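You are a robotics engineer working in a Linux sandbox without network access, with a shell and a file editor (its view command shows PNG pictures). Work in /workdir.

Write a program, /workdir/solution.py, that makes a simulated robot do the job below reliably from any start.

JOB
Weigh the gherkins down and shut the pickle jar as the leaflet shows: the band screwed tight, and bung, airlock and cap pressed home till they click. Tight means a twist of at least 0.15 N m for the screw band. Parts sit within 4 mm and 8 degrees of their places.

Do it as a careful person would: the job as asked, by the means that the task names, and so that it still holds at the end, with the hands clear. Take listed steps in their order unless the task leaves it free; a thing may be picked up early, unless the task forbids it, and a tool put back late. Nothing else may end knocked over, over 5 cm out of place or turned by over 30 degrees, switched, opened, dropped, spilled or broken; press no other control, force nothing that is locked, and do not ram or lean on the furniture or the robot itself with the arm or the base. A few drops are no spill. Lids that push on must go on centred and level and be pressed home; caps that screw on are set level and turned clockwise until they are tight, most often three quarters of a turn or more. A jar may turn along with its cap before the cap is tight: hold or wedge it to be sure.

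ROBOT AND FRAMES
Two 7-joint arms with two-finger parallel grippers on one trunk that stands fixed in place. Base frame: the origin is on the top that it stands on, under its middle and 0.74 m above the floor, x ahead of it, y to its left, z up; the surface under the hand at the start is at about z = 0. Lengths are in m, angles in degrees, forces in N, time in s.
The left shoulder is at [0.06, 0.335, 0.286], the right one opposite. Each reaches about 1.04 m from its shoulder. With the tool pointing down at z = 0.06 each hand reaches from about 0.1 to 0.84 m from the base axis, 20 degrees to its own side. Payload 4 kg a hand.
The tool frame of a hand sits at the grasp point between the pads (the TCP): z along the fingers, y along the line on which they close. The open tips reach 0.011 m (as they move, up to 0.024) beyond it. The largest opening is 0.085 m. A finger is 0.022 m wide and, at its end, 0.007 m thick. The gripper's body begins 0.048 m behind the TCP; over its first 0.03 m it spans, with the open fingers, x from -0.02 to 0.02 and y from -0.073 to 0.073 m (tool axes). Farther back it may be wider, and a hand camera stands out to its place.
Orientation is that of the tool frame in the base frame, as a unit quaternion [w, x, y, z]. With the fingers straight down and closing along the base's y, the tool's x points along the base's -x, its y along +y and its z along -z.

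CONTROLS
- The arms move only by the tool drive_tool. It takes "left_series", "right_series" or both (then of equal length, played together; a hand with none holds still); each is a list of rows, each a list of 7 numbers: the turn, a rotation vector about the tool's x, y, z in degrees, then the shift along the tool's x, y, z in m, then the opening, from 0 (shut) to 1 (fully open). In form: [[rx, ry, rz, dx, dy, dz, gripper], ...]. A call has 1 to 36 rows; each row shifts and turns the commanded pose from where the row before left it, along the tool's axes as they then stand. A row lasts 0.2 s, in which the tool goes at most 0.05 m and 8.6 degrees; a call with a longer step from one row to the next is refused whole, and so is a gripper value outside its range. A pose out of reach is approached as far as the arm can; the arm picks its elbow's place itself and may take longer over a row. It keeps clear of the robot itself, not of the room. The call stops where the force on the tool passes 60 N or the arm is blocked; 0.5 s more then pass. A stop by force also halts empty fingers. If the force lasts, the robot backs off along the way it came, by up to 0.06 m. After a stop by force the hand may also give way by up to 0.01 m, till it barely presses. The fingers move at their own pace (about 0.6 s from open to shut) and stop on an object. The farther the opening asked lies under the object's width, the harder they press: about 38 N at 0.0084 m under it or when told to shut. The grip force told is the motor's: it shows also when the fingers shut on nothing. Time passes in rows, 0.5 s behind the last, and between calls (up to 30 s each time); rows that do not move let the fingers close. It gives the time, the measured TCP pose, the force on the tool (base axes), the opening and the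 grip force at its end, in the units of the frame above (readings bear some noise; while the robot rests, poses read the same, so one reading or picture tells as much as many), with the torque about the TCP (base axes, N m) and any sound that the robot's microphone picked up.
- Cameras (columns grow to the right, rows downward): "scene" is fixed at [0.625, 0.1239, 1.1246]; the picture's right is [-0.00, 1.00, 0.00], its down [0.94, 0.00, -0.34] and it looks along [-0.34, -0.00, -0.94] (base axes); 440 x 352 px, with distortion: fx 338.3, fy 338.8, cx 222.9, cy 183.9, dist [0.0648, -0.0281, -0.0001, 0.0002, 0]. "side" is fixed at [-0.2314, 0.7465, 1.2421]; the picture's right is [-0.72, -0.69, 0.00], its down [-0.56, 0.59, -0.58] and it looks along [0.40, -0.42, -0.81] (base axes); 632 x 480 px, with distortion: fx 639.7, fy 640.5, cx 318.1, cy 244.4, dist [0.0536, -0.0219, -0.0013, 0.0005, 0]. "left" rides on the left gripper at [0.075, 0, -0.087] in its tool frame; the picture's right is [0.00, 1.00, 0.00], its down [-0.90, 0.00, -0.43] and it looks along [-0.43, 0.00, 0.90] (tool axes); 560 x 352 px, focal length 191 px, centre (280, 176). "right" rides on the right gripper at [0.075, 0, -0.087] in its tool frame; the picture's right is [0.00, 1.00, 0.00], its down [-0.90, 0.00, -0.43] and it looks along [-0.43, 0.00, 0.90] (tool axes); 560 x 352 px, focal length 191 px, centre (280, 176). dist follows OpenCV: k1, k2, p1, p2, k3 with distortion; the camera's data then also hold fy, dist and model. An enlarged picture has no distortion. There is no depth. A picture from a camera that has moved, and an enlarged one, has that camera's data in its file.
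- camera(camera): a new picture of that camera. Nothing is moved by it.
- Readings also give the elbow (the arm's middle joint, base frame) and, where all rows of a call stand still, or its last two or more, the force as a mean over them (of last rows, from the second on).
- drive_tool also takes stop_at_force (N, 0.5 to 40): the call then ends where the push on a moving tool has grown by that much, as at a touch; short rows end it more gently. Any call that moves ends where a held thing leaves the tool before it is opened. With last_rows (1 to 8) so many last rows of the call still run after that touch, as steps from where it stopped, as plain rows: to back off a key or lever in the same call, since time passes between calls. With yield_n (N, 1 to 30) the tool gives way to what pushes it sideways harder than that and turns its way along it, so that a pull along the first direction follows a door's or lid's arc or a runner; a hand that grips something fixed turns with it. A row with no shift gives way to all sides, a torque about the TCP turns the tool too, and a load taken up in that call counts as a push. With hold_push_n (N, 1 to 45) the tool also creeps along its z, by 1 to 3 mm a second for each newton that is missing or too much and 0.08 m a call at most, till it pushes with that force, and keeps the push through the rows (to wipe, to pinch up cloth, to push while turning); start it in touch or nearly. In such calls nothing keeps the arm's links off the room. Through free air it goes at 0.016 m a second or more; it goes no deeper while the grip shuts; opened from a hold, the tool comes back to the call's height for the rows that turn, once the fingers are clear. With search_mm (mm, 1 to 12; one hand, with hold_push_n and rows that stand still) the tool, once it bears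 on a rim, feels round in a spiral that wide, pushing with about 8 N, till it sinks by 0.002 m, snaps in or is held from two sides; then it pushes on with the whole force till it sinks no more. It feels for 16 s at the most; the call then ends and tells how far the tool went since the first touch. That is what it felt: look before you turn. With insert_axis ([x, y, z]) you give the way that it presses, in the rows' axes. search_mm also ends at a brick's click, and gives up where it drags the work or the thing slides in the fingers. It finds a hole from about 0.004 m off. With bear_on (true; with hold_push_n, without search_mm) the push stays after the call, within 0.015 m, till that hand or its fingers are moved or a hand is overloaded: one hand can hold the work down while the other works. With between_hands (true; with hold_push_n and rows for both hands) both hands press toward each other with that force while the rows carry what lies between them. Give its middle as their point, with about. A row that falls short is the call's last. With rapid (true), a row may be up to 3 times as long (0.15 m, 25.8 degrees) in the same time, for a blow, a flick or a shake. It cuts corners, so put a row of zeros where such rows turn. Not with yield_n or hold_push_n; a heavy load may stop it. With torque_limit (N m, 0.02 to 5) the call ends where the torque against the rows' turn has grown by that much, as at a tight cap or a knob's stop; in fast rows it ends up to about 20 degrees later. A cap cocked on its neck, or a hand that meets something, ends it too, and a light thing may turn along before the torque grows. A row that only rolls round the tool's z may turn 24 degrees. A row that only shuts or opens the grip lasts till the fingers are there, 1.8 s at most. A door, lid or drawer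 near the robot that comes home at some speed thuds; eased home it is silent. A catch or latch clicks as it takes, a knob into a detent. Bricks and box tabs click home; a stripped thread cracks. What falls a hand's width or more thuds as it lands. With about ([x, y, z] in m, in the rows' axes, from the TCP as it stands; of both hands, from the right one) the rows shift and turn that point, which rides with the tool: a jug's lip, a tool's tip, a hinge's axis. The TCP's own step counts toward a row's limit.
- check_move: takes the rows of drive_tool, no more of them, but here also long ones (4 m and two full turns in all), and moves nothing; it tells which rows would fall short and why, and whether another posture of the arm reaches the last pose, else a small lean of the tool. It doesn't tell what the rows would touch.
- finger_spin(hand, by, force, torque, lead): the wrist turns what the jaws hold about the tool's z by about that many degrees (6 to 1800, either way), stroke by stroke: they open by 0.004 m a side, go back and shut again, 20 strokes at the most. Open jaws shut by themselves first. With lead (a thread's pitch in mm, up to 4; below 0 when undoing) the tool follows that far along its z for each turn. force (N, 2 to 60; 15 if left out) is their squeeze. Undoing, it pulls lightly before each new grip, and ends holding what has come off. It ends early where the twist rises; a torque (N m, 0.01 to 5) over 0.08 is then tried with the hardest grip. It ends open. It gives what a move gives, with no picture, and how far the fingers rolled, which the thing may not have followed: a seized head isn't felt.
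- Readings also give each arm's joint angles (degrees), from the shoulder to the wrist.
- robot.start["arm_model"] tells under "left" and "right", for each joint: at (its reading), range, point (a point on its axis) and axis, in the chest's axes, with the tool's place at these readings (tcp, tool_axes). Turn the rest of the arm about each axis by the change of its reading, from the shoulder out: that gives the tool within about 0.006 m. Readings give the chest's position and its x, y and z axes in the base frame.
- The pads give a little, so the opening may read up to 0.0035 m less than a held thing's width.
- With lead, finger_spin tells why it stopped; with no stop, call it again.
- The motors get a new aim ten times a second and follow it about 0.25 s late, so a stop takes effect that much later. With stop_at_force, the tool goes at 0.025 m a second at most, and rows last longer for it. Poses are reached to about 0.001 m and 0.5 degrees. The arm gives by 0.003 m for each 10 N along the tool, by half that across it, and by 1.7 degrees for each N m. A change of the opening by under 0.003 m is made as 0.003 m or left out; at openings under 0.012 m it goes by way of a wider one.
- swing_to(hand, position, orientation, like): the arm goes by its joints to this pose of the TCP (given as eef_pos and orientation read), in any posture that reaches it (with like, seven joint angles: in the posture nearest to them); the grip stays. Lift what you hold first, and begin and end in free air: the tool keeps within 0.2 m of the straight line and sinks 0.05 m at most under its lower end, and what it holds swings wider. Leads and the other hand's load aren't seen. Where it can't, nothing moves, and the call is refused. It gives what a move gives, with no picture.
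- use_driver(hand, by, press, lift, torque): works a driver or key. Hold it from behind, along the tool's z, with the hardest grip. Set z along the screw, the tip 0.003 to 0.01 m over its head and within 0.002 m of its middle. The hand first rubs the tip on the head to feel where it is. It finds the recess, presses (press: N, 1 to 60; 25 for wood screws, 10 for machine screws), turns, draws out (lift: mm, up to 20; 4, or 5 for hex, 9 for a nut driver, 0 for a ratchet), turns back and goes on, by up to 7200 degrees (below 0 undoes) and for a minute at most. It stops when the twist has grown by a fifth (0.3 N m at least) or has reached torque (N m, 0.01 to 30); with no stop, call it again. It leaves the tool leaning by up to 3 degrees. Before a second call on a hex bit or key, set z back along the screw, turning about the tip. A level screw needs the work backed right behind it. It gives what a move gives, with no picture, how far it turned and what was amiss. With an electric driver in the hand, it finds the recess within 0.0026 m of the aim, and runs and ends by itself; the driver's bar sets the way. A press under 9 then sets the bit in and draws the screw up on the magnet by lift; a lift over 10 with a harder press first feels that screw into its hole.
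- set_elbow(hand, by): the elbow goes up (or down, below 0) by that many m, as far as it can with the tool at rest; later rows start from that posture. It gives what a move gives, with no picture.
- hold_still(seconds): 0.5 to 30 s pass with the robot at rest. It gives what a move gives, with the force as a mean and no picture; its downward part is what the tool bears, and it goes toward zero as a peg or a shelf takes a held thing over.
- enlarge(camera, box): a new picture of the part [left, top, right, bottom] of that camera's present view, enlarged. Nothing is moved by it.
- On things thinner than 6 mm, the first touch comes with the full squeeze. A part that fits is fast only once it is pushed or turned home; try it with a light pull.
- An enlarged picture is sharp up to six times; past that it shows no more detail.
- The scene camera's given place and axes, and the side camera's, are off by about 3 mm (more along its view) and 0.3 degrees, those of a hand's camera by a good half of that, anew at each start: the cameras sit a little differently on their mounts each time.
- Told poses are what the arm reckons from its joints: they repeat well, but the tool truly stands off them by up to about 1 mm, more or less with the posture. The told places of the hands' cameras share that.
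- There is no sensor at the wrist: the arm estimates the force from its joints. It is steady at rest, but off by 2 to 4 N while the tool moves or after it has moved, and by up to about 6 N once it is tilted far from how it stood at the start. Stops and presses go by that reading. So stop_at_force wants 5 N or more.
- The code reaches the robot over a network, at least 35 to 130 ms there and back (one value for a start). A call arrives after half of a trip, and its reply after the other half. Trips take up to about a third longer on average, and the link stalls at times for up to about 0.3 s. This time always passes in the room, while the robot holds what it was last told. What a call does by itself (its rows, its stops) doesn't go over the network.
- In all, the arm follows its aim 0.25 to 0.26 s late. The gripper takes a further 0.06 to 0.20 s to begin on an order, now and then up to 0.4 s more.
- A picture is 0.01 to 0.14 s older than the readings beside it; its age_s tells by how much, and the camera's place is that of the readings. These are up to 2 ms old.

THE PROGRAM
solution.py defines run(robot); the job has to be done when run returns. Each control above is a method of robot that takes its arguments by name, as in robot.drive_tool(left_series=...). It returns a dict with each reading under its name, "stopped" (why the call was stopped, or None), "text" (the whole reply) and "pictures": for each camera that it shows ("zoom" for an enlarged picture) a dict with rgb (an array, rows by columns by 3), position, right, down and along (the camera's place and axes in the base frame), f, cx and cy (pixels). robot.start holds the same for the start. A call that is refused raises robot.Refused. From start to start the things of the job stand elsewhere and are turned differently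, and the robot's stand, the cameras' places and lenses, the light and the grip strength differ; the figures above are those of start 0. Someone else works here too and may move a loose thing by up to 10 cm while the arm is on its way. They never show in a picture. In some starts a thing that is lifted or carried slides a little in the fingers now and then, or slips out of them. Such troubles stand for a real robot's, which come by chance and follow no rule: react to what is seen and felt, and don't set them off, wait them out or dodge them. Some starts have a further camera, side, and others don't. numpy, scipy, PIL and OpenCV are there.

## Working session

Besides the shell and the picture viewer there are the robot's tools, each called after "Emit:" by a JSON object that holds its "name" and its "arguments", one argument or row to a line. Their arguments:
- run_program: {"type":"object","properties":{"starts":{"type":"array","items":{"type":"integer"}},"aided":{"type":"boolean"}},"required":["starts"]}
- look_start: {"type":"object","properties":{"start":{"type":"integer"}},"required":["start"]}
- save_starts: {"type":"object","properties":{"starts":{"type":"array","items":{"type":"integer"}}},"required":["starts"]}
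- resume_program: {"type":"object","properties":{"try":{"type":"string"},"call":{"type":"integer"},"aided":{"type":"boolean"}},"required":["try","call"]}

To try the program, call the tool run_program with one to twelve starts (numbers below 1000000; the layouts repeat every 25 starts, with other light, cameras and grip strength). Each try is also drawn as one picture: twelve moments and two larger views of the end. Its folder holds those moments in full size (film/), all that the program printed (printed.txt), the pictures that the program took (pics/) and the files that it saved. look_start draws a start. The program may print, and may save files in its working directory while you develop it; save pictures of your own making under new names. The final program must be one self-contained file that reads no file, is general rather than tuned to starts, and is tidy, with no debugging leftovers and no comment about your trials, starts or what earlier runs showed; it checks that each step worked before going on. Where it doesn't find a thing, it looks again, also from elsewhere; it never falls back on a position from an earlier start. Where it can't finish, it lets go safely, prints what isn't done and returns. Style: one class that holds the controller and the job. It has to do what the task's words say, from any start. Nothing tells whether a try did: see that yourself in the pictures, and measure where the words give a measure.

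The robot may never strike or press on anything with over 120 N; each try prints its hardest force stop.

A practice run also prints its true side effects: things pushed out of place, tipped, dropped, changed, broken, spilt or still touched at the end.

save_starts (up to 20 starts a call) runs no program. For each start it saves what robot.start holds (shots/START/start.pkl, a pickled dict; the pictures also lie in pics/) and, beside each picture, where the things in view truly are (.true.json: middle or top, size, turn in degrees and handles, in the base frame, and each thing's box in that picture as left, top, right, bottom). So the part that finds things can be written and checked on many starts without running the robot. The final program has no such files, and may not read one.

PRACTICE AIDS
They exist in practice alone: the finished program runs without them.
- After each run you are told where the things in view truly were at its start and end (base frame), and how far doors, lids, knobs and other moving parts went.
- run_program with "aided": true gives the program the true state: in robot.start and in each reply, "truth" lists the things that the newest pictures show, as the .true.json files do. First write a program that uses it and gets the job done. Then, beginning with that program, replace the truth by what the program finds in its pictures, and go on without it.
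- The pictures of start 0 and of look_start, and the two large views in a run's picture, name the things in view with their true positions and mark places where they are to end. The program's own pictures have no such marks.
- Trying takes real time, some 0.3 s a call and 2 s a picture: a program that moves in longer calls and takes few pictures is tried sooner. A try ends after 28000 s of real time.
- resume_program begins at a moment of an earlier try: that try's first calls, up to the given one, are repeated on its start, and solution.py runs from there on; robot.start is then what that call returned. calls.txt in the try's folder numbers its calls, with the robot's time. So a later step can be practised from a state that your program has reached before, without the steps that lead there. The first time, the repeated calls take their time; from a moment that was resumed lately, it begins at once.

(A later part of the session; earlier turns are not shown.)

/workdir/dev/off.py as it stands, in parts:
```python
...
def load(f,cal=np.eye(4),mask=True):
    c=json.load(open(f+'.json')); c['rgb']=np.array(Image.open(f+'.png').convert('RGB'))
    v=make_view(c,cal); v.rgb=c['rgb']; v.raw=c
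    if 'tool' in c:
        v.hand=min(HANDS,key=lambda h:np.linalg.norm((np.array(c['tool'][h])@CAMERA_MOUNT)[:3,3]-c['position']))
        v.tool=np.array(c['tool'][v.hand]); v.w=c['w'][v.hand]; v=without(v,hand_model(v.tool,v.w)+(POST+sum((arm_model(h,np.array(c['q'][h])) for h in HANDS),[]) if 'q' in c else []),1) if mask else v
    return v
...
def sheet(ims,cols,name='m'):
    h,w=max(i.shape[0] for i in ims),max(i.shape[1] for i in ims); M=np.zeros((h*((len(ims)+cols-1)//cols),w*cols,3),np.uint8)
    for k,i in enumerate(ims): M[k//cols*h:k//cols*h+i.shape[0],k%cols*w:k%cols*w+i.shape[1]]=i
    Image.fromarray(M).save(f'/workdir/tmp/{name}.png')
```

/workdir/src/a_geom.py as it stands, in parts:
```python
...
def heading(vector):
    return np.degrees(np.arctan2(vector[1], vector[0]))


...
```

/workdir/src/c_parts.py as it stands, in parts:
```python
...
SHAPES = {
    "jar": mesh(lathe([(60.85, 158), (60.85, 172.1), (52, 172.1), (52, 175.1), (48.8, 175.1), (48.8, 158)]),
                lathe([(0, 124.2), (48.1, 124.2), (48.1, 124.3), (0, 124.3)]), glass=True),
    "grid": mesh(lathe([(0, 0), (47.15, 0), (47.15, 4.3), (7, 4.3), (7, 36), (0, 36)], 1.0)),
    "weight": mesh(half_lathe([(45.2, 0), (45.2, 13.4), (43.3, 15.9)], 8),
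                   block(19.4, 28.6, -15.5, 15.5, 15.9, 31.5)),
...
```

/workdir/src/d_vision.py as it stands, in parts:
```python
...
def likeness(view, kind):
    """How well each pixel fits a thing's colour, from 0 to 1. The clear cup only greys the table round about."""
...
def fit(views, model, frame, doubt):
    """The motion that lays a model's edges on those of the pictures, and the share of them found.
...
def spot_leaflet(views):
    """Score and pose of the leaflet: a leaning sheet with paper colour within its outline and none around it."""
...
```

```bash
cd /workdir; cat > tmp/lg.sh <<'E'
#!/bin/bash
# lg.sh run from to [all]
if [ -n "$4" ]; then awk -v a=$2 -v b=$3 '$1>=a && $1<=b' /workdir/runs/$1/log.txt | cut -c1-190
else awk -v a=$2 -v b=$3 '$1>=a && $1<=b' /workdir/runs/$1/log.txt | grep -v "   \. \|   c \|   f v" | cut -c1-190; fi
E
chmod +x tmp/lg.sh; echo S3; tmp/lg.sh 031_start3 20 34 a; echo S4;  tmp/lg.sh 031_start4 392 400 a; echo S5; tmp/lg.sh 031_start5 95 110 a; echo S7; tmp/lg.sh 031_start7 440 470 a
```

```text
S3
  22      . swing r (409.6,-240.7,388.4 y0 t155.0) F [ 0.5  0.8 -0.4] w85.1  [ 22 -10   0 106 -10  61  24]
  25      c jar []
  25      c band []
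  25      c seal []
  25      c cap []
  25      c rack []
  25      c cross []
  25      c lid []
  25      c grid []
  25      c bung []
  25      c float []
  25      c weight 1 []
  25      c weight 2 []
  25      c cup []
  26      . swing r (227.4,-334.8,516.5 y-26 t160.0) F [3.3 0.5 0.6] w85.1  [  1 -30  -1  90  -1 100  24]
  27      . swing l (229.8,380.5,368.2 y0 t177.0) F [ 0.1 -0.3  0.6] w85.1  [ 15 -21   2 111   0  87  17]
  31      . swing l (498.9,59.3,386.4 y-0 t149.8) F [ 0.2  0.5 -0.1] w85.1  [-43  11  -1  87  24  61 -51]
  34   NO ROUTE left [-42.6  11.1  -1.   87.1  23.6  61.2 -51.3] [  0.  -30.    0.   90.    0.  100.  -51.3] [-869.  -912.5]
  34  NO ROUTE left [-42.6  11.1  -1.   87.1  23.6  61.2 -51.3] [  0.  -30.    0.   90.    0.  100.  -51.3] [-869.  -912.5]
  34  END [] t 63.8 cpu 12.161905926000001
S4
 392       . drive l (354.3,307.8,112.8 y-120 t175.0) F [-0.9  0.1 -0.7] w42.0  Mz-0.03
 393       . swing l (355.4,306.9,111.4 y-120 t175.0) F [-1.   0.6 -1. ] w42.0  [-10  17   1 132   9  30 104]
 394        . drive l (358.0,310.5,67.6 y-120 t174.9) F [ 1.   1.7 -0.5] w42.0  Mz0.11
 395         . drive l (359.2,313.4,37.6 y-120 t175.1) F [0.9 0.  0.1] w42.0  Mz-0.04
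 395     = feel left -> 0.0007516 
 396        . drive l (359.6,313.3,38.0 y-120 t175.1) F [ 1.7 -0.4  1.5] w16.4  Mz-0.05
 396    = close_on left -> True 
 397       . drive l (359.3,312.4,68.2 y-120 t175.1) F [ 0.   1.2 -2.2] w16.4  Mz-0.03
 399        f v399 (1, 0.4, 0.4, 0.4, 0.6, 0.7) su 0.73 [-0.4 -0.   0.4 -0.1  0.2  0. ]
 399        f v399 (5, 0.4, 5, 0.6, 8, 1) su 0.77 [-1.1 -0.1  1.5 -0.1 -0.1 -0.1]
 399    = measure_hold -> True bung(358.9,312.6,29.1 y-0 t0.2)T(359,313,41 f30 y106 t1)
 399   = pick bung -> True 
 399   { lower bung
 399    NO ROUTE left [ -8.6  24.3   1.3 134.4  11.6  19.6 101.7] [-33.2  28.2   0.   76.9   1.2  80.   11.5] [13.2 25. ]
 399    NO ROUTE left [ -8.6  24.3   1.3 134.4  11.6  19.6 101.7] [-36.4  29.8   0.   75.2   0.9  80.1   8.4] [13.2 36.8]
 399    NO ROUTE left [ -8.6  24.3   1.3 134.4  11.6  19.6 101.7] [-33.4  27.9   0.   71.8   1.2  85.3  11.5] [13.2 52.7]
 399    NO ROUTE left [ -8.6  24.3   1.3 134.4  11.6  19.6 101.7] [-39.   29.4   0.   76.8   0.7  78.9   5.8] [13.2 31.7]
 399    NO ROUTE left [ -8.6  24.3   1.3 134.4  11.6  19.6 101.7] [-36.   27.6   0.   78.1   1.   79.3   8.7] [13.2 40. ]
 399    NO ROUTE left [ -8.6  24.3   1.3 134.4  11.6  19.6 101.7] [-33.2  26.1   0.   56.    1.2 102.9  12. ] [ 13.2 140.3]
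 399    NO ROUTE left [ -8.6  24.3   1.3 134.4  11.6  19.6 101.7] [-37.9  24.9   0.   58.5   0.8 101.7   7.2] [ 13.2 141.8]
 399    NO ROUTE left [ -8.6  24.3   1.3 134.4  11.6  19.6 101.7] [-42.5  24.2   0.   61.1   0.4  99.8   2.5] [ 13.2 143.3]
 399    NO ROUTE left [ -8.6  24.3   1.3 134.4  11.6  19.6 101.7] [-46.7  23.9   0.   63.8  -0.   97.4  -1.7] [ 13.2 144.8]
 399    NO ROUTE left [ -8.6  24.3   1.3 134.4  11.6  19.6 101.7] [-28.5  27.7   0.   54.    1.6 103.2  16.7] [ 13.2 138.7]
 399    NO ROUTE left [ -8.6  24.3   1.3 134.4  11.6  19.6 101.7] [-33.4  27.9   0.   68.1   1.2  89.   11.5] [13.2 72.1]
 399    NO ROUTE left [ -8.6  24.3   1.3 134.4  11.6  19.6 101.7] [-30.   29.    0.   66.7   1.5  89.2  14.9] [13.2 69.1]
 399    NO ROUTE left [ -8.6  24.3   1.3 134.4  11.6  19.6 101.7] [-37.   27.1   0.   69.8   0.9  88.2   7.9] [13.2 80.9]
 399    NO ROUTE left [ -8.6  24.3   1.3 134.4  11.6  19.6 101.7] [-33.9  30.9   0.   63.8   1.1  90.2  11.1] [13.2 69.9]
 399    NO ROUTE left [ -8.6  24.3   1.3 134.4  11.6  19.6 101.7] [-33.   25.2   0.   72.    1.2  87.8  11.9] [13.2 75.4]
 399    NO ROUTE left [ -8.6  24.3   1.3 134.4  11.6  19.6 101.7] [-49.   21.6   0.   56.6  -0.2 106.9  -4.1] [ 13.2 143.4]
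 399    NO ROUTE left [ -8.6  24.3   1.3 134.4  11.6  19.6 101.7] [-38.3  22.9   0.   50.4   0.8 111.8   6.9] [ 13.2 140.3]
 399    NO ROUTE left [ -8.6  24.3   1.3 134.4  11.6  19.6 101.7] [-43.9  22.    0.   53.5   0.3 109.7   1.1] [ 13.2 141.8]
 399    NO ROUTE left [ -8.6  24.3   1.3 134.4  11.6  19.6 101.7] [-53.4  21.8   0.   59.5  -0.6 103.8  -8.6] [ 13.2 145.1]
 399    NO ROUTE left [ -8.6  24.3   1.3 134.4  11.6  19.6 101.7] [-44.5  26.6   0.   46.6   0.2 111.9   0.6] [ 13.2 146.4]
 399  { put_aside
 399   NO ROUTE left [ -8.6  24.3   1.3 134.4  11.6  19.6 101.7] [-22.9  63.7   0.   40.2   0.8  81.2   6.9] [13.2 55.9]
 399   NO ROUTE left [ -8.6  24.3   1.3 134.4  11.6  19.6 101.7] [-19.9  50.3   0.   69.9   5.6  61.6  67.4] [13.2 26.3]
 399   NO ROUTE left [ -8.6  24.3   1.3 134.4  11.6  19.6 101.7] [-17.9  52.8   0.   64.4   1.3  67.8  11.5] [13.2 39.3]
 399   NO ROUTE left [ -8.6  24.3   1.3 134.4  11.6  19.6 101.7] [-14.7  50.2   0.   70.   -5.6  61.4 -71.9] [13.2 60. ]
 399   NO ROUTE left [ -8.6  24.3   1.3 134.4  11.6  19.6 101.7] [-17.7  46.7   0.   77.7   4.1  59.4  40. ] [13.2 38.6]
 399   NO ROUTE left [ -8.6  24.3   1.3 134.4  11.6  19.6 101.7] [-16.7  38.2   0.   96.2   1.7  50.6  12.1] [13.2 38.6]
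 399   NO ROUTE left [ -8.6  24.3   1.3 134.4  11.6  19.6 101.7] [-15.   38.2   0.   96.1  -1.5  50.7 -14. ] [13.2 35. ]
 399   NO ROUTE left [ -8.6  24.3   1.3 134.4  11.6  19.6 101.7] [-13.5  37.6   0.   97.5  -4.6  48.8 -40.4] [13.2 46.3]
 399   NO ROUTE left [ -8.6  24.3   1.3 134.4  11.6  19.6 101.7] [-18.3  33.8   0.  105.7   6.2  37.2 126.8] [13.2 34.5]
 399   NO ROUTE left [ -8.6  24.3   1.3 134.4  11.6  19.6 101.7] [-51.2  31.1   0.  111.4   7.6  39.5  62.8] [13.2 46.7]
 399   NO ROUTE left [ -8.6  24.3   1.3 134.4  11.6  19.6 101.7] [-50.1  32.2   0.  109.1   5.   42.7  36.1] [13.2 35.5]
 399   NO ROUTE left [ -8.6  24.3   1.3 134.4  11.6  19.6 101.7] [-52.8  40.4   0.   91.3   1.   53.3   6.5] [13.2 35.5]
 399   NO ROUTE left [ -8.6  24.3   1.3 134.4  11.6  19.6 101.7] [-19.3  57.    0.   55.1   5.5  66.9  98.5] [13.2 44.2]
 399   NO ROUTE left [ -8.6  24.3   1.3 134.4  11.6  19.6 101.7] [-16.3  62.8   0.   42.2  -1.3  80.  -16.1] [13.2 60. ]
 399   NO ROUTE left [ -8.6  24.3   1.3 134.4  11.6  19.6 101.7] [-16.5  50.7   0.   68.9   5.8  59.2 100.6] [13.2 32.2]
 399   NO ROUTE left [ -8.6  24.3   1.3 134.4  11.6  19.6 101.7] [-13.4  55.5   0.   58.3  -1.1  71.2 -13. ] [13.2 60. ]
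 399   NO ROUTE left [ -8.6  24.3   1.3 134.4  11.6  19.6 101.7] [-12.2  54.6   0.   60.3  -3.6  69.  -40.8] [13.2 60. ]
 399   NO ROUTE left [ -8.6  24.3   1.3 134.4  11.6  19.6 101.7] [-11.5  53.    0.   64.   -5.3  64.9 -69.1] [13.2 60. ]
 399   NO ROUTE left [ -8.6  24.3   1.3 134.4  11.6  19.6 101.7] [-13.3  55.4   0.   58.6   5.5  67.1  74.5] [13.2 60. ]
 399   NO ROUTE left [ -8.6  24.3   1.3 134.4  11.6  19.6 101.7] [ -9.3  58.    0.   52.9  -3.3  73.2 -38.2] [13.2 60. ]
 399  END ['grid', 'weight 1', 'weight 2', 'seal', 'lid', 'band'] t 621.9 cpu 108.624772907
S5
  95       . swing l (490.2,385.7,122.3 y83 t179.8) F [-0.4 -2.8 -2.2] w24.4  [  6  30   2 105  -1  46 -75]
  96        . drive l (489.6,385.4,76.9 y83 t180.0) F [-0.4 -0.7 -0.4] w24.4  Mz0.05
  97         . drive l (489.9,385.5,47.0 y84 t180.0) F [ 0.1 -2.1 -0.2] w24.4  Mz0.08
  97     = feel left -> 0.0004979 
  98        . drive l (489.9,385.5,47.2 y84 t180.0) F [ 0.  -1.8  0.2] w9.9  Mz0.03
  98    = close_on left -> True 
  99       . drive l (489.5,385.6,77.9 y84 t180.0) F [-1.  -0.4 -2.5] w9.9  Mz-0.10
 101        f v101 (1, 0.4, 0.4, 0.4, 0.6, 0.7) su 0.69 [ 0.1 -0.1  0.2  0.1 -0.2  0.2]
 101        f v101 (5, 0.4, 5, 0.6, 8, 1) su 0.78 [ 0.3 -0.2  1.2  0.2 -1.6  0. ]
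 101    = measure_hold -> True weight 2(465.4,387.8,29.4 y-6 t1.6)T(493,386,46 f30 y-6 t0) T(290,-24,146 f130 y90 t0)
 101   = pick weight 2 -> True 
 101   { lower weight 2
 102      >> swing_to ['stopped (left hand): the held thing left the tool; the commanded pose is now the measured one', 'stopped (left hand): the held thing left the tool; the commanded pose
 102       . swing l (489.4,392.8,139.5 y84 t180.0) F [-0.8 -0.9 -1.3] w0.0 STOP [  6  28   3 104  -2  48 -74]
 102  { put_aside
 103      . swing l (292.1,120.2,158.4 y-180 t178.1) F [-0.6 -0.7  1.6] w0.0  [-40  14  -1 122  -1  46 139]
 104      . swing l (290.0,120.4,98.2 y180 t178.2) F [-2.3 -0.8 -0.8] w0.0  [-40  22  -2 127   0  33 139]
 106   = measure_hold -> False weight 2(289.0,96.3,50.0 y90 t0.1)T(501,385,16 f0 y18 t0) T(290,-24,146 f130 y90 t0)
 107      . drive l (290.1,120.4,98.5 y180 t178.2) F [-2.3 -1.  -1. ] w23.9  Mz0.16
 108      . drive l (290.4,120.1,148.8 y180 t178.4) F [-1.4 -1.7  0.1] w23.9  Mz-0.05
 108  = put_aside -> None 
 109     . swing l (227.6,335.1,516.7 y-90 t159.9) F [-4.  -2.2 -4.3] w23.9  [ -2 -30   2  90   1 100  89]
 109  END ['grid', 'weight 1'] t 184.1 cpu 16.205782584
S7
 440        . drive r (340.0,110.0,272.6 y75 t179.8) F [-0.4  0.8  1. ] w26.1 STOP Mz-0.02
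 440    = feel right -> 0.004738 
 441      >> drive_tool ['heard: snap']
 441       . drive r (340.4,111.1,271.1 y75 t179.3) F [-3.1 -3.  21.9] w26.7  Mz-0.05
 442       . drive r (340.3,110.6,271.3 y75 t179.8) F [-0.5  0.1 12.5] w26.1  Mz-0.09
 443       . drive r (339.0,109.3,290.6 y75 t179.7) F [ 1.7 -1.4  0.2] w26.1  Mz-0.20
 443   = press right cup -> True 
 444       . drive r (339.2,109.4,290.1 y75 t179.7) F [ 0.9 -1.8 -0.1] w85.2  Mz-0.08
 445       . swing r (326.9,62.5,256.1 y75 t179.7) F [-0.8  0.4 -1.5] w85.2  [ 53  25   3  84  -1  71 -18]
 447        f v447 (1, 1, 0.5, 0, 0, 1) su 0.92 [-1.3 -0.9  0.   0.   0.  -0.3]
 447        f v447 (1.2, 1.2, 0, 0, 0, 0) su 0.00 [0. 0. 0. 0. 0. 0.]
 447    = sight -> True (338.1,108.4,0.0 y3 t0.0)T(340,110,88 f0 y-99 t0)
 447       f v447 (2, 2, 2, 2, 2, 0) su 0.91 [-0.2 -0.8  0.5  1.2 -0.6  0. ]
 447   = inspect right cup -> (339.1,110.3,186.5 y120 t1.4) T(339,110,217 f186 y-104 t0)
 447   = sits cup -> True 
 447  = fit_part cup -> None 
 447  { fit_part float
 447   { pick float
 447    = plan float -> (28.06,right,238) 
 448       . drive r (326.9,62.9,256.3 y75 t179.7) F [-1.3  0.3 -1.6] w85.2  Mz0.11
 448    NO ROUTE right [ 53.4  25.2   3.2  83.6  -1.3  71.4 -18.3] [72.8 55.9  0.  51.  15.5 70.3 97.9] [39.1 14.6]
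 448    = plan float -> (28.97,right,261) 
 449       . drive r (326.9,62.9,256.3 y75 t179.7) F [-1.3  0.3 -1.6] w85.2  Mz0.11
 449    NO ROUTE right [ 53.4  25.2   3.2  83.6  -1.3  71.4 -18.3] [72.6 60.8  0.  40.4 15.2 79.8 84.7] [39.1  8.9]
 449    = plan float -> (29.9,right,239) 
 450       . drive r (326.9,62.9,256.3 y75 t179.7) F [-1.3  0.4 -1.6] w85.2  Mz0.10
 450    NO ROUTE right [ 53.4  25.2   3.2  83.6  -1.3  71.4 -18.3] [ 75.6  57.    0.   47.4  10.1  73.1 102.9] [39.1  2.1]
 450    = plan float -> (30.71,right,215) 
 451       . drive r (326.9,62.9,256.3 y75 t179.7) F [-1.3  0.4 -1.6] w85.2  Mz0.11
 451    NO ROUTE right [ 53.4  25.2   3.2  83.6  -1.3  71.4 -18.3] [ 73.6  52.1   0.   59.4  14.9  62.1 112.4] [39.1 16.2]
 451    = plan float -> (34.76,right,284) 
 452       . drive r (326.9,62.9,256.3 y75 t179.7) F [-1.2  0.3 -1.7] w85.2  Mz0.11
 452    NO ROUTE right [ 53.4  25.2   3.2  83.6  -1.3  71.4 -18.3] [73.  67.2  0.  26.2 14.3 91.  72.7] [39.1  9.8]
 452    = plan float -> None 
 453       . drive l (227.7,334.8,516.4 y-7 t159.9) F [ 0.3  1.2 -0.3] w84.9  Mz-0.04
 454       . swing r (227.1,-334.7,516.9 y19 t159.8) F [-0.1 -0.9 -1.7] w85.2  [  1 -30  -1  90   0 100 -19]
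 455       . swing l (226.2,336.2,109.2 y0 t135.2) F [-0.9 -0.4 -0.8] w84.9  [  1  38   0 118   1  68   0]
 457        f v457 (4, 4, 0.5, 0.3, 0.3, 0) su 0.89 [-1.3  1.6 -0.1 -0.  -0.   0. ]
 457    = measure left float -> True (162.7,337.6,-0.1 y0 t0.0)T(164,338,22 f0 y15 t0)
 457    = plan float -> None 
 458       . drive l (226.5,336.2,109.3 y0 t135.2) F [-1.  -0.3 -0.7] w26.1  Mz0.05
 459       . swing l (231.6,337.5,103.1 y0 t129.9) F [-2.2 -0.7 -3.1] w26.1  [  1  43   1 114   1  73   1]
 460        . drive l (196.5,338.0,74.6 y0 t129.9) F [-2.  -0.2 -1.5] w26.1  Mz-0.06
 461         . drive l (173.2,337.5,55.7 y0 t129.9) F [-2.9 -1.1 -2.2] w26.1  Mz-0.03
 461     = feel left -> 0.0008658 
 462        . drive l (173.7,337.6,55.0 y0 t130.5) F [-2.6 -0.8 -2.5] w12.0  Mz0.02
 462    = close_on left -> True 
 463       . drive l (174.4,337.6,85.6 y0 t130.2) F [-1.9  0.1 -2.7] w12.0  Mz0.02
 465        f v465 (1, 0.4, 0.4, 0.4, 0.6, 0.7) su 0.00 [-0. -0.  0.  0.  0.  0.]
 465        f v465 (5, 0.4, 5, 0.6, 8, 1) su 0.00 [-0. -0.  0.  0.  0.  0.]
 465    = measure_hold -> False float(162.9,337.7,30.2 y-0 t0.4)T(165,338,53 f31 y15 t0)
 466        . drive l (173.9,337.8,55.6 y-0 t130.1) F [-1.  -0.7 -1.2] w12.0  Mz0.08
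 466    = feel left -> 0.0004455 (162.6,337.3,0.5 y0 t0.5)
 467       . drive l (174.0,337.6,55.6 y-1 t130.1) F [-1.4 -0.2 -1.5] w25.5  Mz0.08
 468       . drive l (173.8,337.6,106.2 y-1 t130.2) F [-1.9  0.6 -1.6] w25.5  Mz0.14
 468    = plan float -> None 
 469       . drive l (173.7,337.6,105.9 y-1 t130.1) F [-2.1  0.6 -1.7] w85.2  Mz0.14
 470       . swing l (230.9,337.4,103.2 y0 t130.2) F [-1.6 -0.5 -1.5] w85.2  [  1  43   1 114   1  72   1]
```

```bash
cd /workdir; sed -n 92,184p src/a_geom.py; cat dev/off.py; ls runs/031_start3; tmp/lg.sh 031_start3 0 19 a
```

```text
# ---------------------------------------------------------------- the robot

SHOULDER = {"left": np.array([0.06, 0.335, 0.286]), "right": np.array([0.06, -0.335, 0.286])}
JOINT_SIGNS = {"left": np.array([-1, 1, 1, 1, 1, 1, 1]), "right": np.array([1, 1, -1, 1, -1, 1, -1])}
UPPER_ARM, FOREARM, HAND_LENGTH = 0.4208, 0.3143, 0.3095
JOINT_LOW = np.array([-150, -60, -90, 20, -140, 12, -168])
JOINT_HIGH = np.array([150, 110, 90, 142, 140, 113, 168])
PARKED = np.array([0.0, -30, 0, 90, 0, 100, 0])
FULL_OPENING = 0.085
TOOL_DOWN = rot(1, 180)
CAMERA_MOUNT = shift(0.075, 0, -0.0877) @ rot(1, -25.5) @ rot(2, 90)
HAND_LENS = np.array([[191.2, 0, 280], [0, 191.2, 176], [0, 0, 1]])
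HAND_PICTURE = (560, 352)


def arm_frames(hand, joints):
    """Elbow, wrist and tool poses for joint angles that all count about +z or +y."""
    q = np.moveaxis(np.asarray(joints, float), -1, 0)
    elbow = shift(*SHOULDER[hand]) @ rot(2, q[0]) @ rot(1, q[1]) @ rot(2, q[2]) @ shift(z=UPPER_ARM)
    wrist = elbow @ rot(1, q[3]) @ rot(2, q[4]) @ shift(z=FOREARM)
    return elbow, wrist, wrist @ rot(1, q[5]) @ rot(2, q[6] + 180) @ shift(z=HAND_LENGTH)


def arm_joints(hand, tool):
    """Joint angles that put the tool at these poses with the elbow straight up."""
    tool = np.asarray(tool)
    x, y, z = np.moveaxis(tool[..., :3, 3] - HAND_LENGTH * tool[..., :3, 2] - SHOULDER[hand], -1, 0)
    cosine = (x * x + y * y + z * z - UPPER_ARM ** 2 - FOREARM ** 2) / (2 * UPPER_ARM * FOREARM)
    bend = np.arccos(np.clip(cosine, -1, 1))
    rise = np.arctan2(np.hypot(x, y), z) - np.arctan2(FOREARM * np.sin(bend), UPPER_ARM + FOREARM * np.cos(bend))
    swing = np.arctan2(y, x)
    rest = rot(1, -np.degrees(rise + bend)) @ rot(2, -np.degrees(swing)) @ tool
    return np.degrees(np.stack([
        swing, rise, 0 * rise, bend, np.arctan2(rest[..., 1, 2], rest[..., 0, 2]),
        np.arccos(np.clip(rest[..., 2, 2], -1, 1)), np.arctan2(-rest[..., 2, 1], rest[..., 2, 0])], -1))


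def joint_room(joints):
    """Degrees left to the nearest limit; below zero the pose is out of reach."""
    return np.minimum(joints - JOINT_LOW, JOINT_HIGH - joints).min(-1)


def strain(hand, tool):
    """How awkward these tool poses are for an arm; endless where they are out of reach."""
    joints = arm_joints(hand, tool)
    room = joint_room(joints)
    across = np.maximum(-np.sign(SHOULDER[hand][1]) * tool[..., 1, 3], 0)
    awkward = 0.4 * np.maximum(20 - room, 0) + 0.03 * np.abs(joints[..., 4]) + 0.01 * np.abs(joints[..., 6])
    return np.where(room > 0, awkward + 0.05 * np.maximum(60 - joints[..., 3], 0) + 40 * across, np.inf)


def detours(hand, joints):
    """Postures near a given one that take the hand up or back, out of the way of things."""
    tool = arm_frames(hand, joints)[2]
    tools = [shift(z=up) @ tool for up in (0.06, 0.14, 0.24)] + [tool @ shift(z=-back) for back in (0.06, 0.14)]
    folded = [joints + part * (PARKED - joints) * [0, 1, 1, 1, 1, 1, 0] for part in (0.3, 0.6, 1.0)]
    return [posture for posture in [*arm_joints(hand, np.array(tools)), *folded] if joint_room(posture) > -3]


def tip_reach(opening):
    """How far the finger tips stand out beyond the TCP at this opening."""
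    return 0.011 + np.sqrt(0.05715 ** 2 - (opening / 2 - 0.0049) ** 2) - 0.0437


def hand_balls(opening):
    """Balls (x, y, z, radius) that cover the hand, in the tool frame; the pads come first."""
    tip, half = tip_reach(opening), opening / 2
    balls = [(x, side * (half + 0.0035), tip - back, 0.0055)
             for side in (-1, 1) for x in (-0.006, 0.006) for back in (0.0055, 0.016, 0.027)]
    for side in (-1, 1):
        balls += [(0, side * (half + 0.006), tip - 0.044, 0.016),
                  (0, side * (half * 0.8 + 0.02), tip - 0.066, 0.022),
                  (0, side * (half * 0.2 + 0.044), -0.07, 0.023),
                  (0.05, side * 0.025, -0.165, 0.034)]
    balls += [(0.075, 0, -0.1, 0.032)]
    balls += [(0, 0, -back, 0.048) for back in (0.1, 0.14, 0.18, 0.22, 0.26, 0.31)]
    return np.array(balls)


PAD_BALLS = 12


def arm_balls(hand, joints, carried):
    """Balls that cover the arm in each posture: those given in the tool frame, then the links."""
    elbow, wrist, tool = arm_frames(hand, np.atleast_2d(joints))
    elbow, wrist = elbow[:, None, :3, 3], wrist[:, None, :3, 3]
    along = np.linspace(0.2, 1, 5)[:, None]
    centres = np.concatenate([carried[:, :3] @ tool[:, :3, :3].transpose(0, 2, 1) + tool[:, None, :3, 3],
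                              wrist + along * (elbow - wrist),
                              SHOULDER[hand] + along * (elbow - SHOULDER[hand])], 1)
    return centres, np.r_[carried[:, 3], np.full(10, 0.058)]
for _f in('a_geom','b_mesh','c_parts','d_vision'): exec(open(f'/workdir/src/{_f}.py').read())
import json,glob,time,os
from PIL import Image
np.set_printoptions(precision=2,suppress=True,linewidth=170)
NAMES={'pressing grid':'grid','rubber seal':'seal','jar lid':'lid','screw band':'band','rubber bung':'bung','airlock cup':'cup','airlock float':'float','airlock cap':'cap','seal holder':'cross','airlock holder':'rack','pickle jar':'jar','leaflet':'leaflet','marble weight':'weight'}
def load(f,cal=np.eye(4),mask=True):
    c=json.load(open(f+'.json')); c['rgb']=np.array(Image.open(f+'.png').convert('RGB'))
    v=make_view(c,cal); v.rgb=c['rgb']; v.raw=c
    if 'tool' in c:
        v.hand=min(HANDS,key=lambda h:np.linalg.norm((np.array(c['tool'][h])@CAMERA_MOUNT)[:3,3]-c['position']))
        v.tool=np.array(c['tool'][v.hand]); v.w=c['w'][v.hand]; v=without(v,hand_model(v.tool,v.w)+(POST+sum((arm_model(h,np.array(c['q'][h])) for h in HANDS),[]) if 'q' in c else []),1) if mask else v
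    return v
def true_pose(t):
    k=NAMES[t['name']]; P=shift(*t['centre'][:2],max(0,t['foot_top_z'][0]))@rot(2,t['yaw'])
    return k,(P@shift(x=-0.0265) if k=='weight' else P)
def draw(v,model,scale=2,crop=None,mask=False):
    im=cv2.resize(v.rgb,None,fx=scale,fy=scale,interpolation=cv2.INTER_CUBIC)
    P,n,w=visible_edges(v,model); uv=(project(v,P)+0.5)*scale-0.5
    for u,a in zip(uv,w): cv2.circle(im,(int(u[0]*16),int(u[1]*16)),12,(255,0,255) if a==1 else (0,255,255),-1,cv2.LINE_AA,4)
    if mask:
        c,_=cv2.findContours(cv2.resize(1-v.clear,None,fx=scale,fy=scale).astype(np.uint8),cv2.RETR_LIST,1); cv2.drawContours(im,c,-1,(255,255,0))
    if crop and len(uv):
        c=((uv.min(0)+uv.max(0))/2).astype(int); x=int(np.clip(c[0]-crop[0]//2,0,im.shape[1]-crop[0])); y=int(np.clip(c[1]-crop[1]//2,0,im.shape[0]-crop[1])); im=im[y:y+crop[1],x:x+crop[0]]
    return im
def sheet(ims,cols,name='m'):
    h,w=max(i.shape[0] for i in ims),max(i.shape[1] for i in ims); M=np.zeros((h*((len(ims)+cols-1)//cols),w*cols,3),np.uint8)
    for k,i in enumerate(ims): M[k//cols*h:k//cols*h+i.shape[0],k%cols*w:k%cols*w+i.shape[1]]=i
    Image.fromarray(M).save(f'/workdir/tmp/{name}.png')
calls.txt
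film
film.png
log.txt
pics
printed.txt
solution.py
v10.json
v10.png
v13.json
v13.png
v14.json
v14.png
v18.json
v18.png
v20.json
v20.png
v21.json
v21.png
v24.json
v24.png
v25.json
v25.png
v29.json
v29.png
v30.json
v30.png
v33.json
v33.png
v34.json
v34.png
v7.json
v7.png
v9.json
v9.png
   1     . swing l (227.5,334.9,516.2 y0 t160.2) F [ 1.7 -0.7  0. ] w85.1  [  1 -30   1  90   0 100   2]
   2     . drive l (227.5,334.9,516.2 y0 t160.2) F [ 1.8 -0.7  0.2] w85.1  Mz-0.05
   3     . swing r (227.6,-335.2,516.5 y0 t160.1) F [ 1.   1.3 -0.5] w85.1  [  0 -30  -1  90   0 100  -1]
   4     . drive r (227.6,-335.1,516.4 y0 t160.1) F [ 1.2  1.3 -0.4] w85.1  Mz0.04
   5      . swing l (165.3,199.8,371.9 y0 t179.5) F [-0.2  0.3  1.1] w85.1  [-49 -21  -1 110   0  90 -50]
   7       f v7 (2, 2, 2, 0.08, 0.08, 0.08) su 0.86 [ 1.   1.4  1.4 -0.  -0.  -0. ]
   7   = calibrate left -> True 
  11      . swing l (409.8,240.3,388.8 y0 t155.0) F [-0.1 -0.7  0.6] w85.1  [-22 -10   0 106  10  61 -25]
  15      . swing l (227.0,335.3,517.3 y27 t159.8) F [ 0.6  0.5 -0.4] w85.1  [  0 -30   1  90   0 100 -24]
  16      . swing r (164.9,-199.7,372.5 y0 t179.8) F [1.5 0.6 1.9] w85.1  [ 49 -21   1 110   0  90  50]
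  18       f v18 (2, 2, 2, 0.08, 0.08, 0.08) su 0.87 [ 0.6 -1.6 -2.3  0.  -0.  -0. ]
  18   = calibrate right -> True 
```

View /workdir/runs/031_start3/film.png

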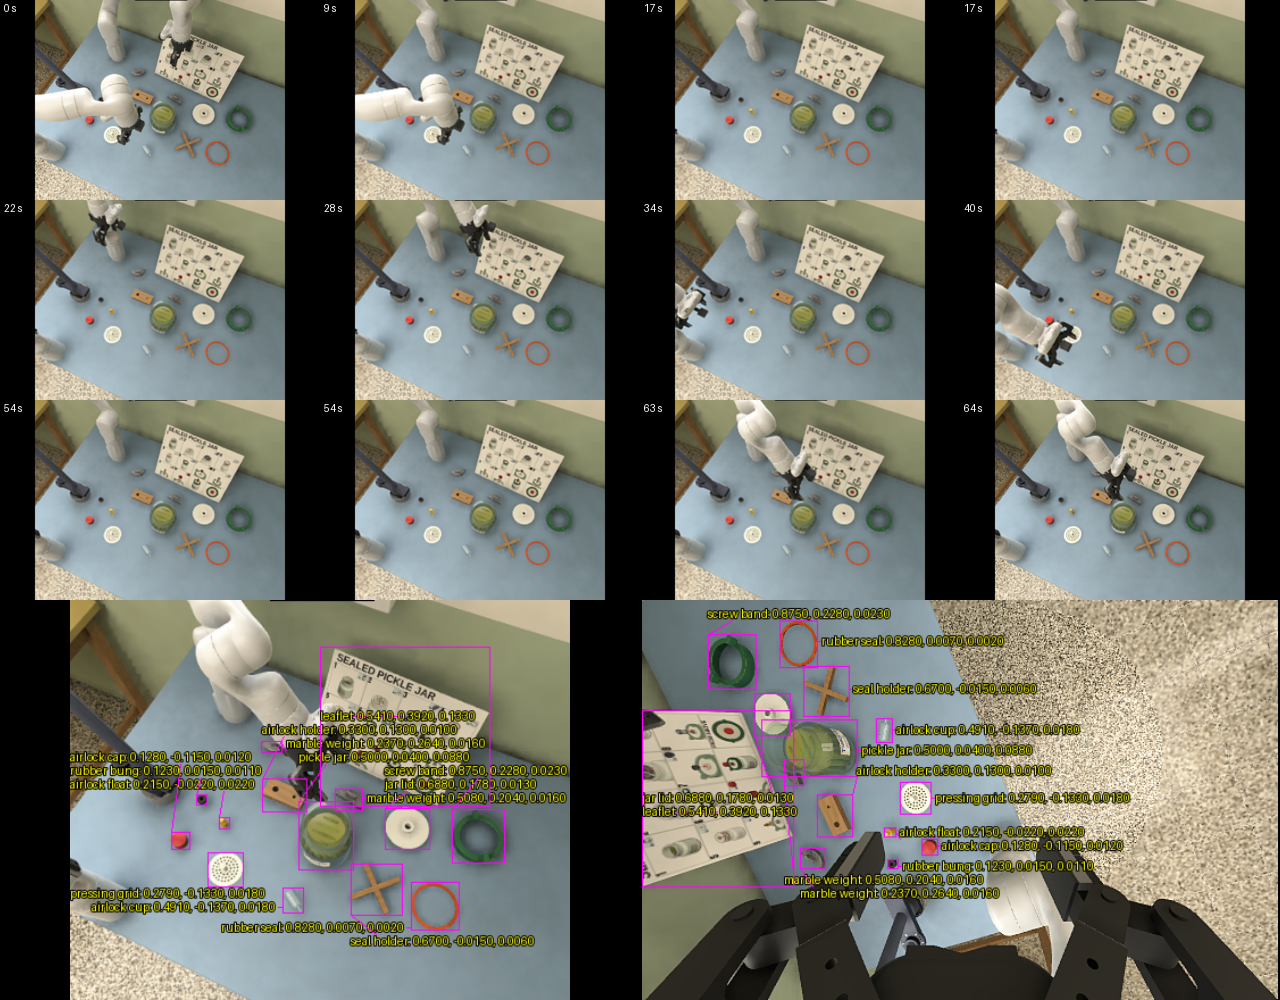

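```bash
cd /workdir; cat > tmp/lf.py <<'E'
exec(open('/workdir/dev/off.py').read())
import sys
def survey_views(run,upto=25):
    vs=[]
    for f in sorted(glob.glob(f'/workdir/runs/{run}/v*.json'),key=lambda f:int(f.split('/v')[-1][:-5])):
        n=int(f.split('/v')[-1][:-5]); c=json.load(open(f))
        if n<=upto and c['f']<900: vs.append(load(f[:-5],np.array(c['cal'])))
    return vs
def leaf_truth(vs):
    for v in vs:
        for t in v.raw['truth'] or []:
            if t['name']=='leaflet': return t['centre'][:2],t['yaw']
if __name__=='__main__':
  for run in sorted(os.listdir('runs')):
    if not os.path.exists(f'runs/{run}/v25.json') or int(run[:3])<18: continue
    vs=survey_views(run)
    if len(vs)!=8: continue
    s,p=spot_leaflet(vs)
    m,su=fit(vs,[(SHAPES['leaflet'],p)],p,(15,15,1,0,0,3))
    q=m@p
    print(run,'%.2f'%s,p[:2,3],round(heading(p[:,0])),'su %.2f'%su,q[:2,3],round(heading(q[:,0])),leaf_truth(vs))
E
python3 tmp/lf.py; python3 - <<'E'
__name__='x'
exec(open('/workdir/tmp/lf.py').read())
vs=survey_views('031_start3')
sheet([cv2.resize(v.rgb,None,fx=0.6,fy=0.6,interpolation=cv2.INTER_AREA) for v in vs],4)
E
```

```text
(no output)
```

View /workdir/tmp/m.png

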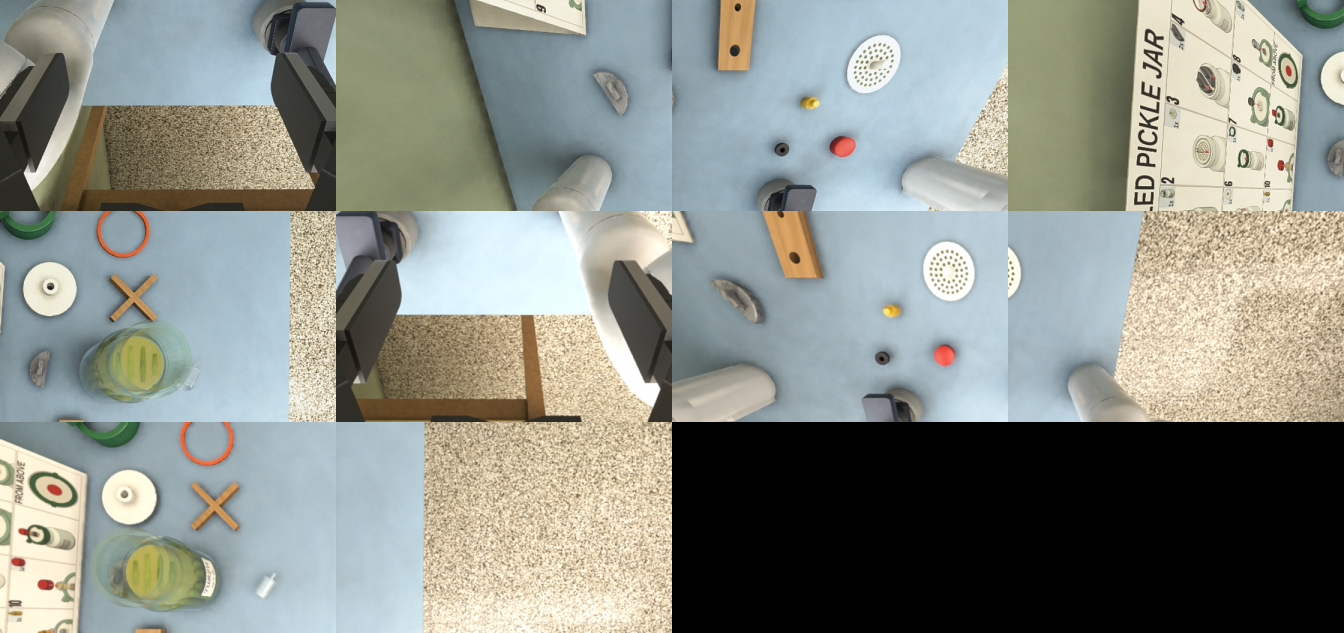

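```bash
cd /workdir; python3 - <<'E'
s=open('tmp/lf.py').read()
s=s.replace("if n<=upto and c['f']<900:","if n<=upto and n not in (7,18):")
open('tmp/lf.py','w').write(s)
E
python3 tmp/lf.py; ls runs | tr '\n' ' '
```

```text
021_start0 0.57 [ 0.67 -0.  ] -90 su 0.76 [ 0.68 -0.  ] -94 None
021_start1 0.59 [ 0.68 -0.02] -90 su 0.56 [ 0.69 -0.03] -87 None
030_start0 0.57 [ 0.68 -0.  ] -93 su 0.75 [ 0.68 -0.  ] -94 None
030_start1 0.59 [ 0.68 -0.02] -90 su 0.54 [ 0.69 -0.03] -87 None
031_start2 0.57 [0.66 0.05] -90 su 0.76 [0.66 0.05] -92 ([0.658, 0.052], -92.0)
031_start3 0.56 [ 0.61 -0.61] 0 su 0.42 [ 0.62 -0.6 ] -2 ([0.541, 0.392], -4.0)
031_start4 0.60 [0.61 0.39] 0 su 0.81 [0.61 0.39] 1 ([0.612, 0.389], 1.0)
031_start5 0.72 [ 0.61 -0.03] -93 su 0.69 [ 0.61 -0.03] -95 ([0.614, -0.024], -95.0)
031_start6 0.59 [0.44 0.4 ] 0 su 0.73 [0.44 0.4 ] 1 ([0.444, 0.394], 1.0)
031_start7 0.48 [0.67 0.03] 90 su 0.25 [0.66 0.03] 88 None
002_start0 003_start0 004_start4 005_start0 006_start0 007_start0 008_start0 009_start0 010_start0 011_start0 012_start0 013_start0 014_start0 015_start0 016_start0 017_start0 018_start0 019_start0 019_start3 020_start1 020_start2 020_start4 020_start5 020_start6 020_start7 020_start8 020_start9 021_start0 021_start1 022_start1 023_start1 024_start1 025_start1 026_start1 027_start1 028_start1 029_start1 030_start0 030_start1 031_start2 031_start3 031_start4 031_start5 031_start6 031_start7 
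```

```bash
cd /workdir; ls runs/020_start8 | tr '\n' ' '; grep -m1 "= survey" runs/031_start7/log.txt | cut -c1-120; cat > tmp/lf2.py <<'E'
__name__='x'
exec(open('/workdir/tmp/lf.py').read())
vs=survey_views('031_start3')
ims=[]
for v in [vs[2],vs[5],vs[6],vs[7]]+survey_views('031_start7')[2:8:2]+survey_views('031_start7')[3:4]:
    b=v.colour[...,2]
    g=np.abs(b-cv2.blur(b,(7,7)))
    g=cv2.medianBlur(np.clip(g*1000,0,255).astype(np.uint8),15)
    l=likeness(v,'leaflet')
    print(np.percentile(g[l>0.5],[10,50,75,90]) if (l>0.5).sum() else None)
    ims.append(cv2.resize(np.dstack([l*255,l*np.exp(-(g/25.)**2)*255,0*l]).astype(np.uint8),None,fx=.55,fy=.55))
sheet(ims,4)
E
python3 tmp/lf2.py
```

```text
calls.txt film film.png log.txt near_band.json near_band.png near_bung.json near_bung.png near_cap.json near_cap.png near_cup.json near_cup.png near_float.json near_float.png near_grid.json near_grid.png near_jar.json near_jar.png near_lid.json near_lid.png near_seal.json near_seal.png near_weight1.json near_weight1.png near_weight2.json near_weight2.png pads_left.json pads_left.png pads_right.json pads_right.png pics printed.txt solution.py sv_left00.json sv_left00.png sv_left01.json sv_left01.png sv_left10.json sv_left10.png sv_left11.json sv_left11.png sv_right00.json sv_right00.png sv_right01.json sv_right01.png sv_right10.json sv_right10.png sv_right11.json sv_right11.png sv_right20.json sv_right20.png sv_right21.json sv_right21.png truth.json truth_end.json   43  = survey -> None jar(340.0,100.0,0.0 y0 t0.0) leaflet(712.0,36.0,0.0 y-93 t0.0) band(504.0,-324.0,0.0 y103 t0.0) s
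[ 1. 13. 33. 68.]
[25. 36. 44. 52.]
[ 0.  9. 29. 46.]
[17. 36. 41. 46.]
[ 1.  8. 23. 40.]
[ 3. 42. 62. 81.]
[ 1. 12. 25. 47.]
[ 1. 11. 22. 40.]
```

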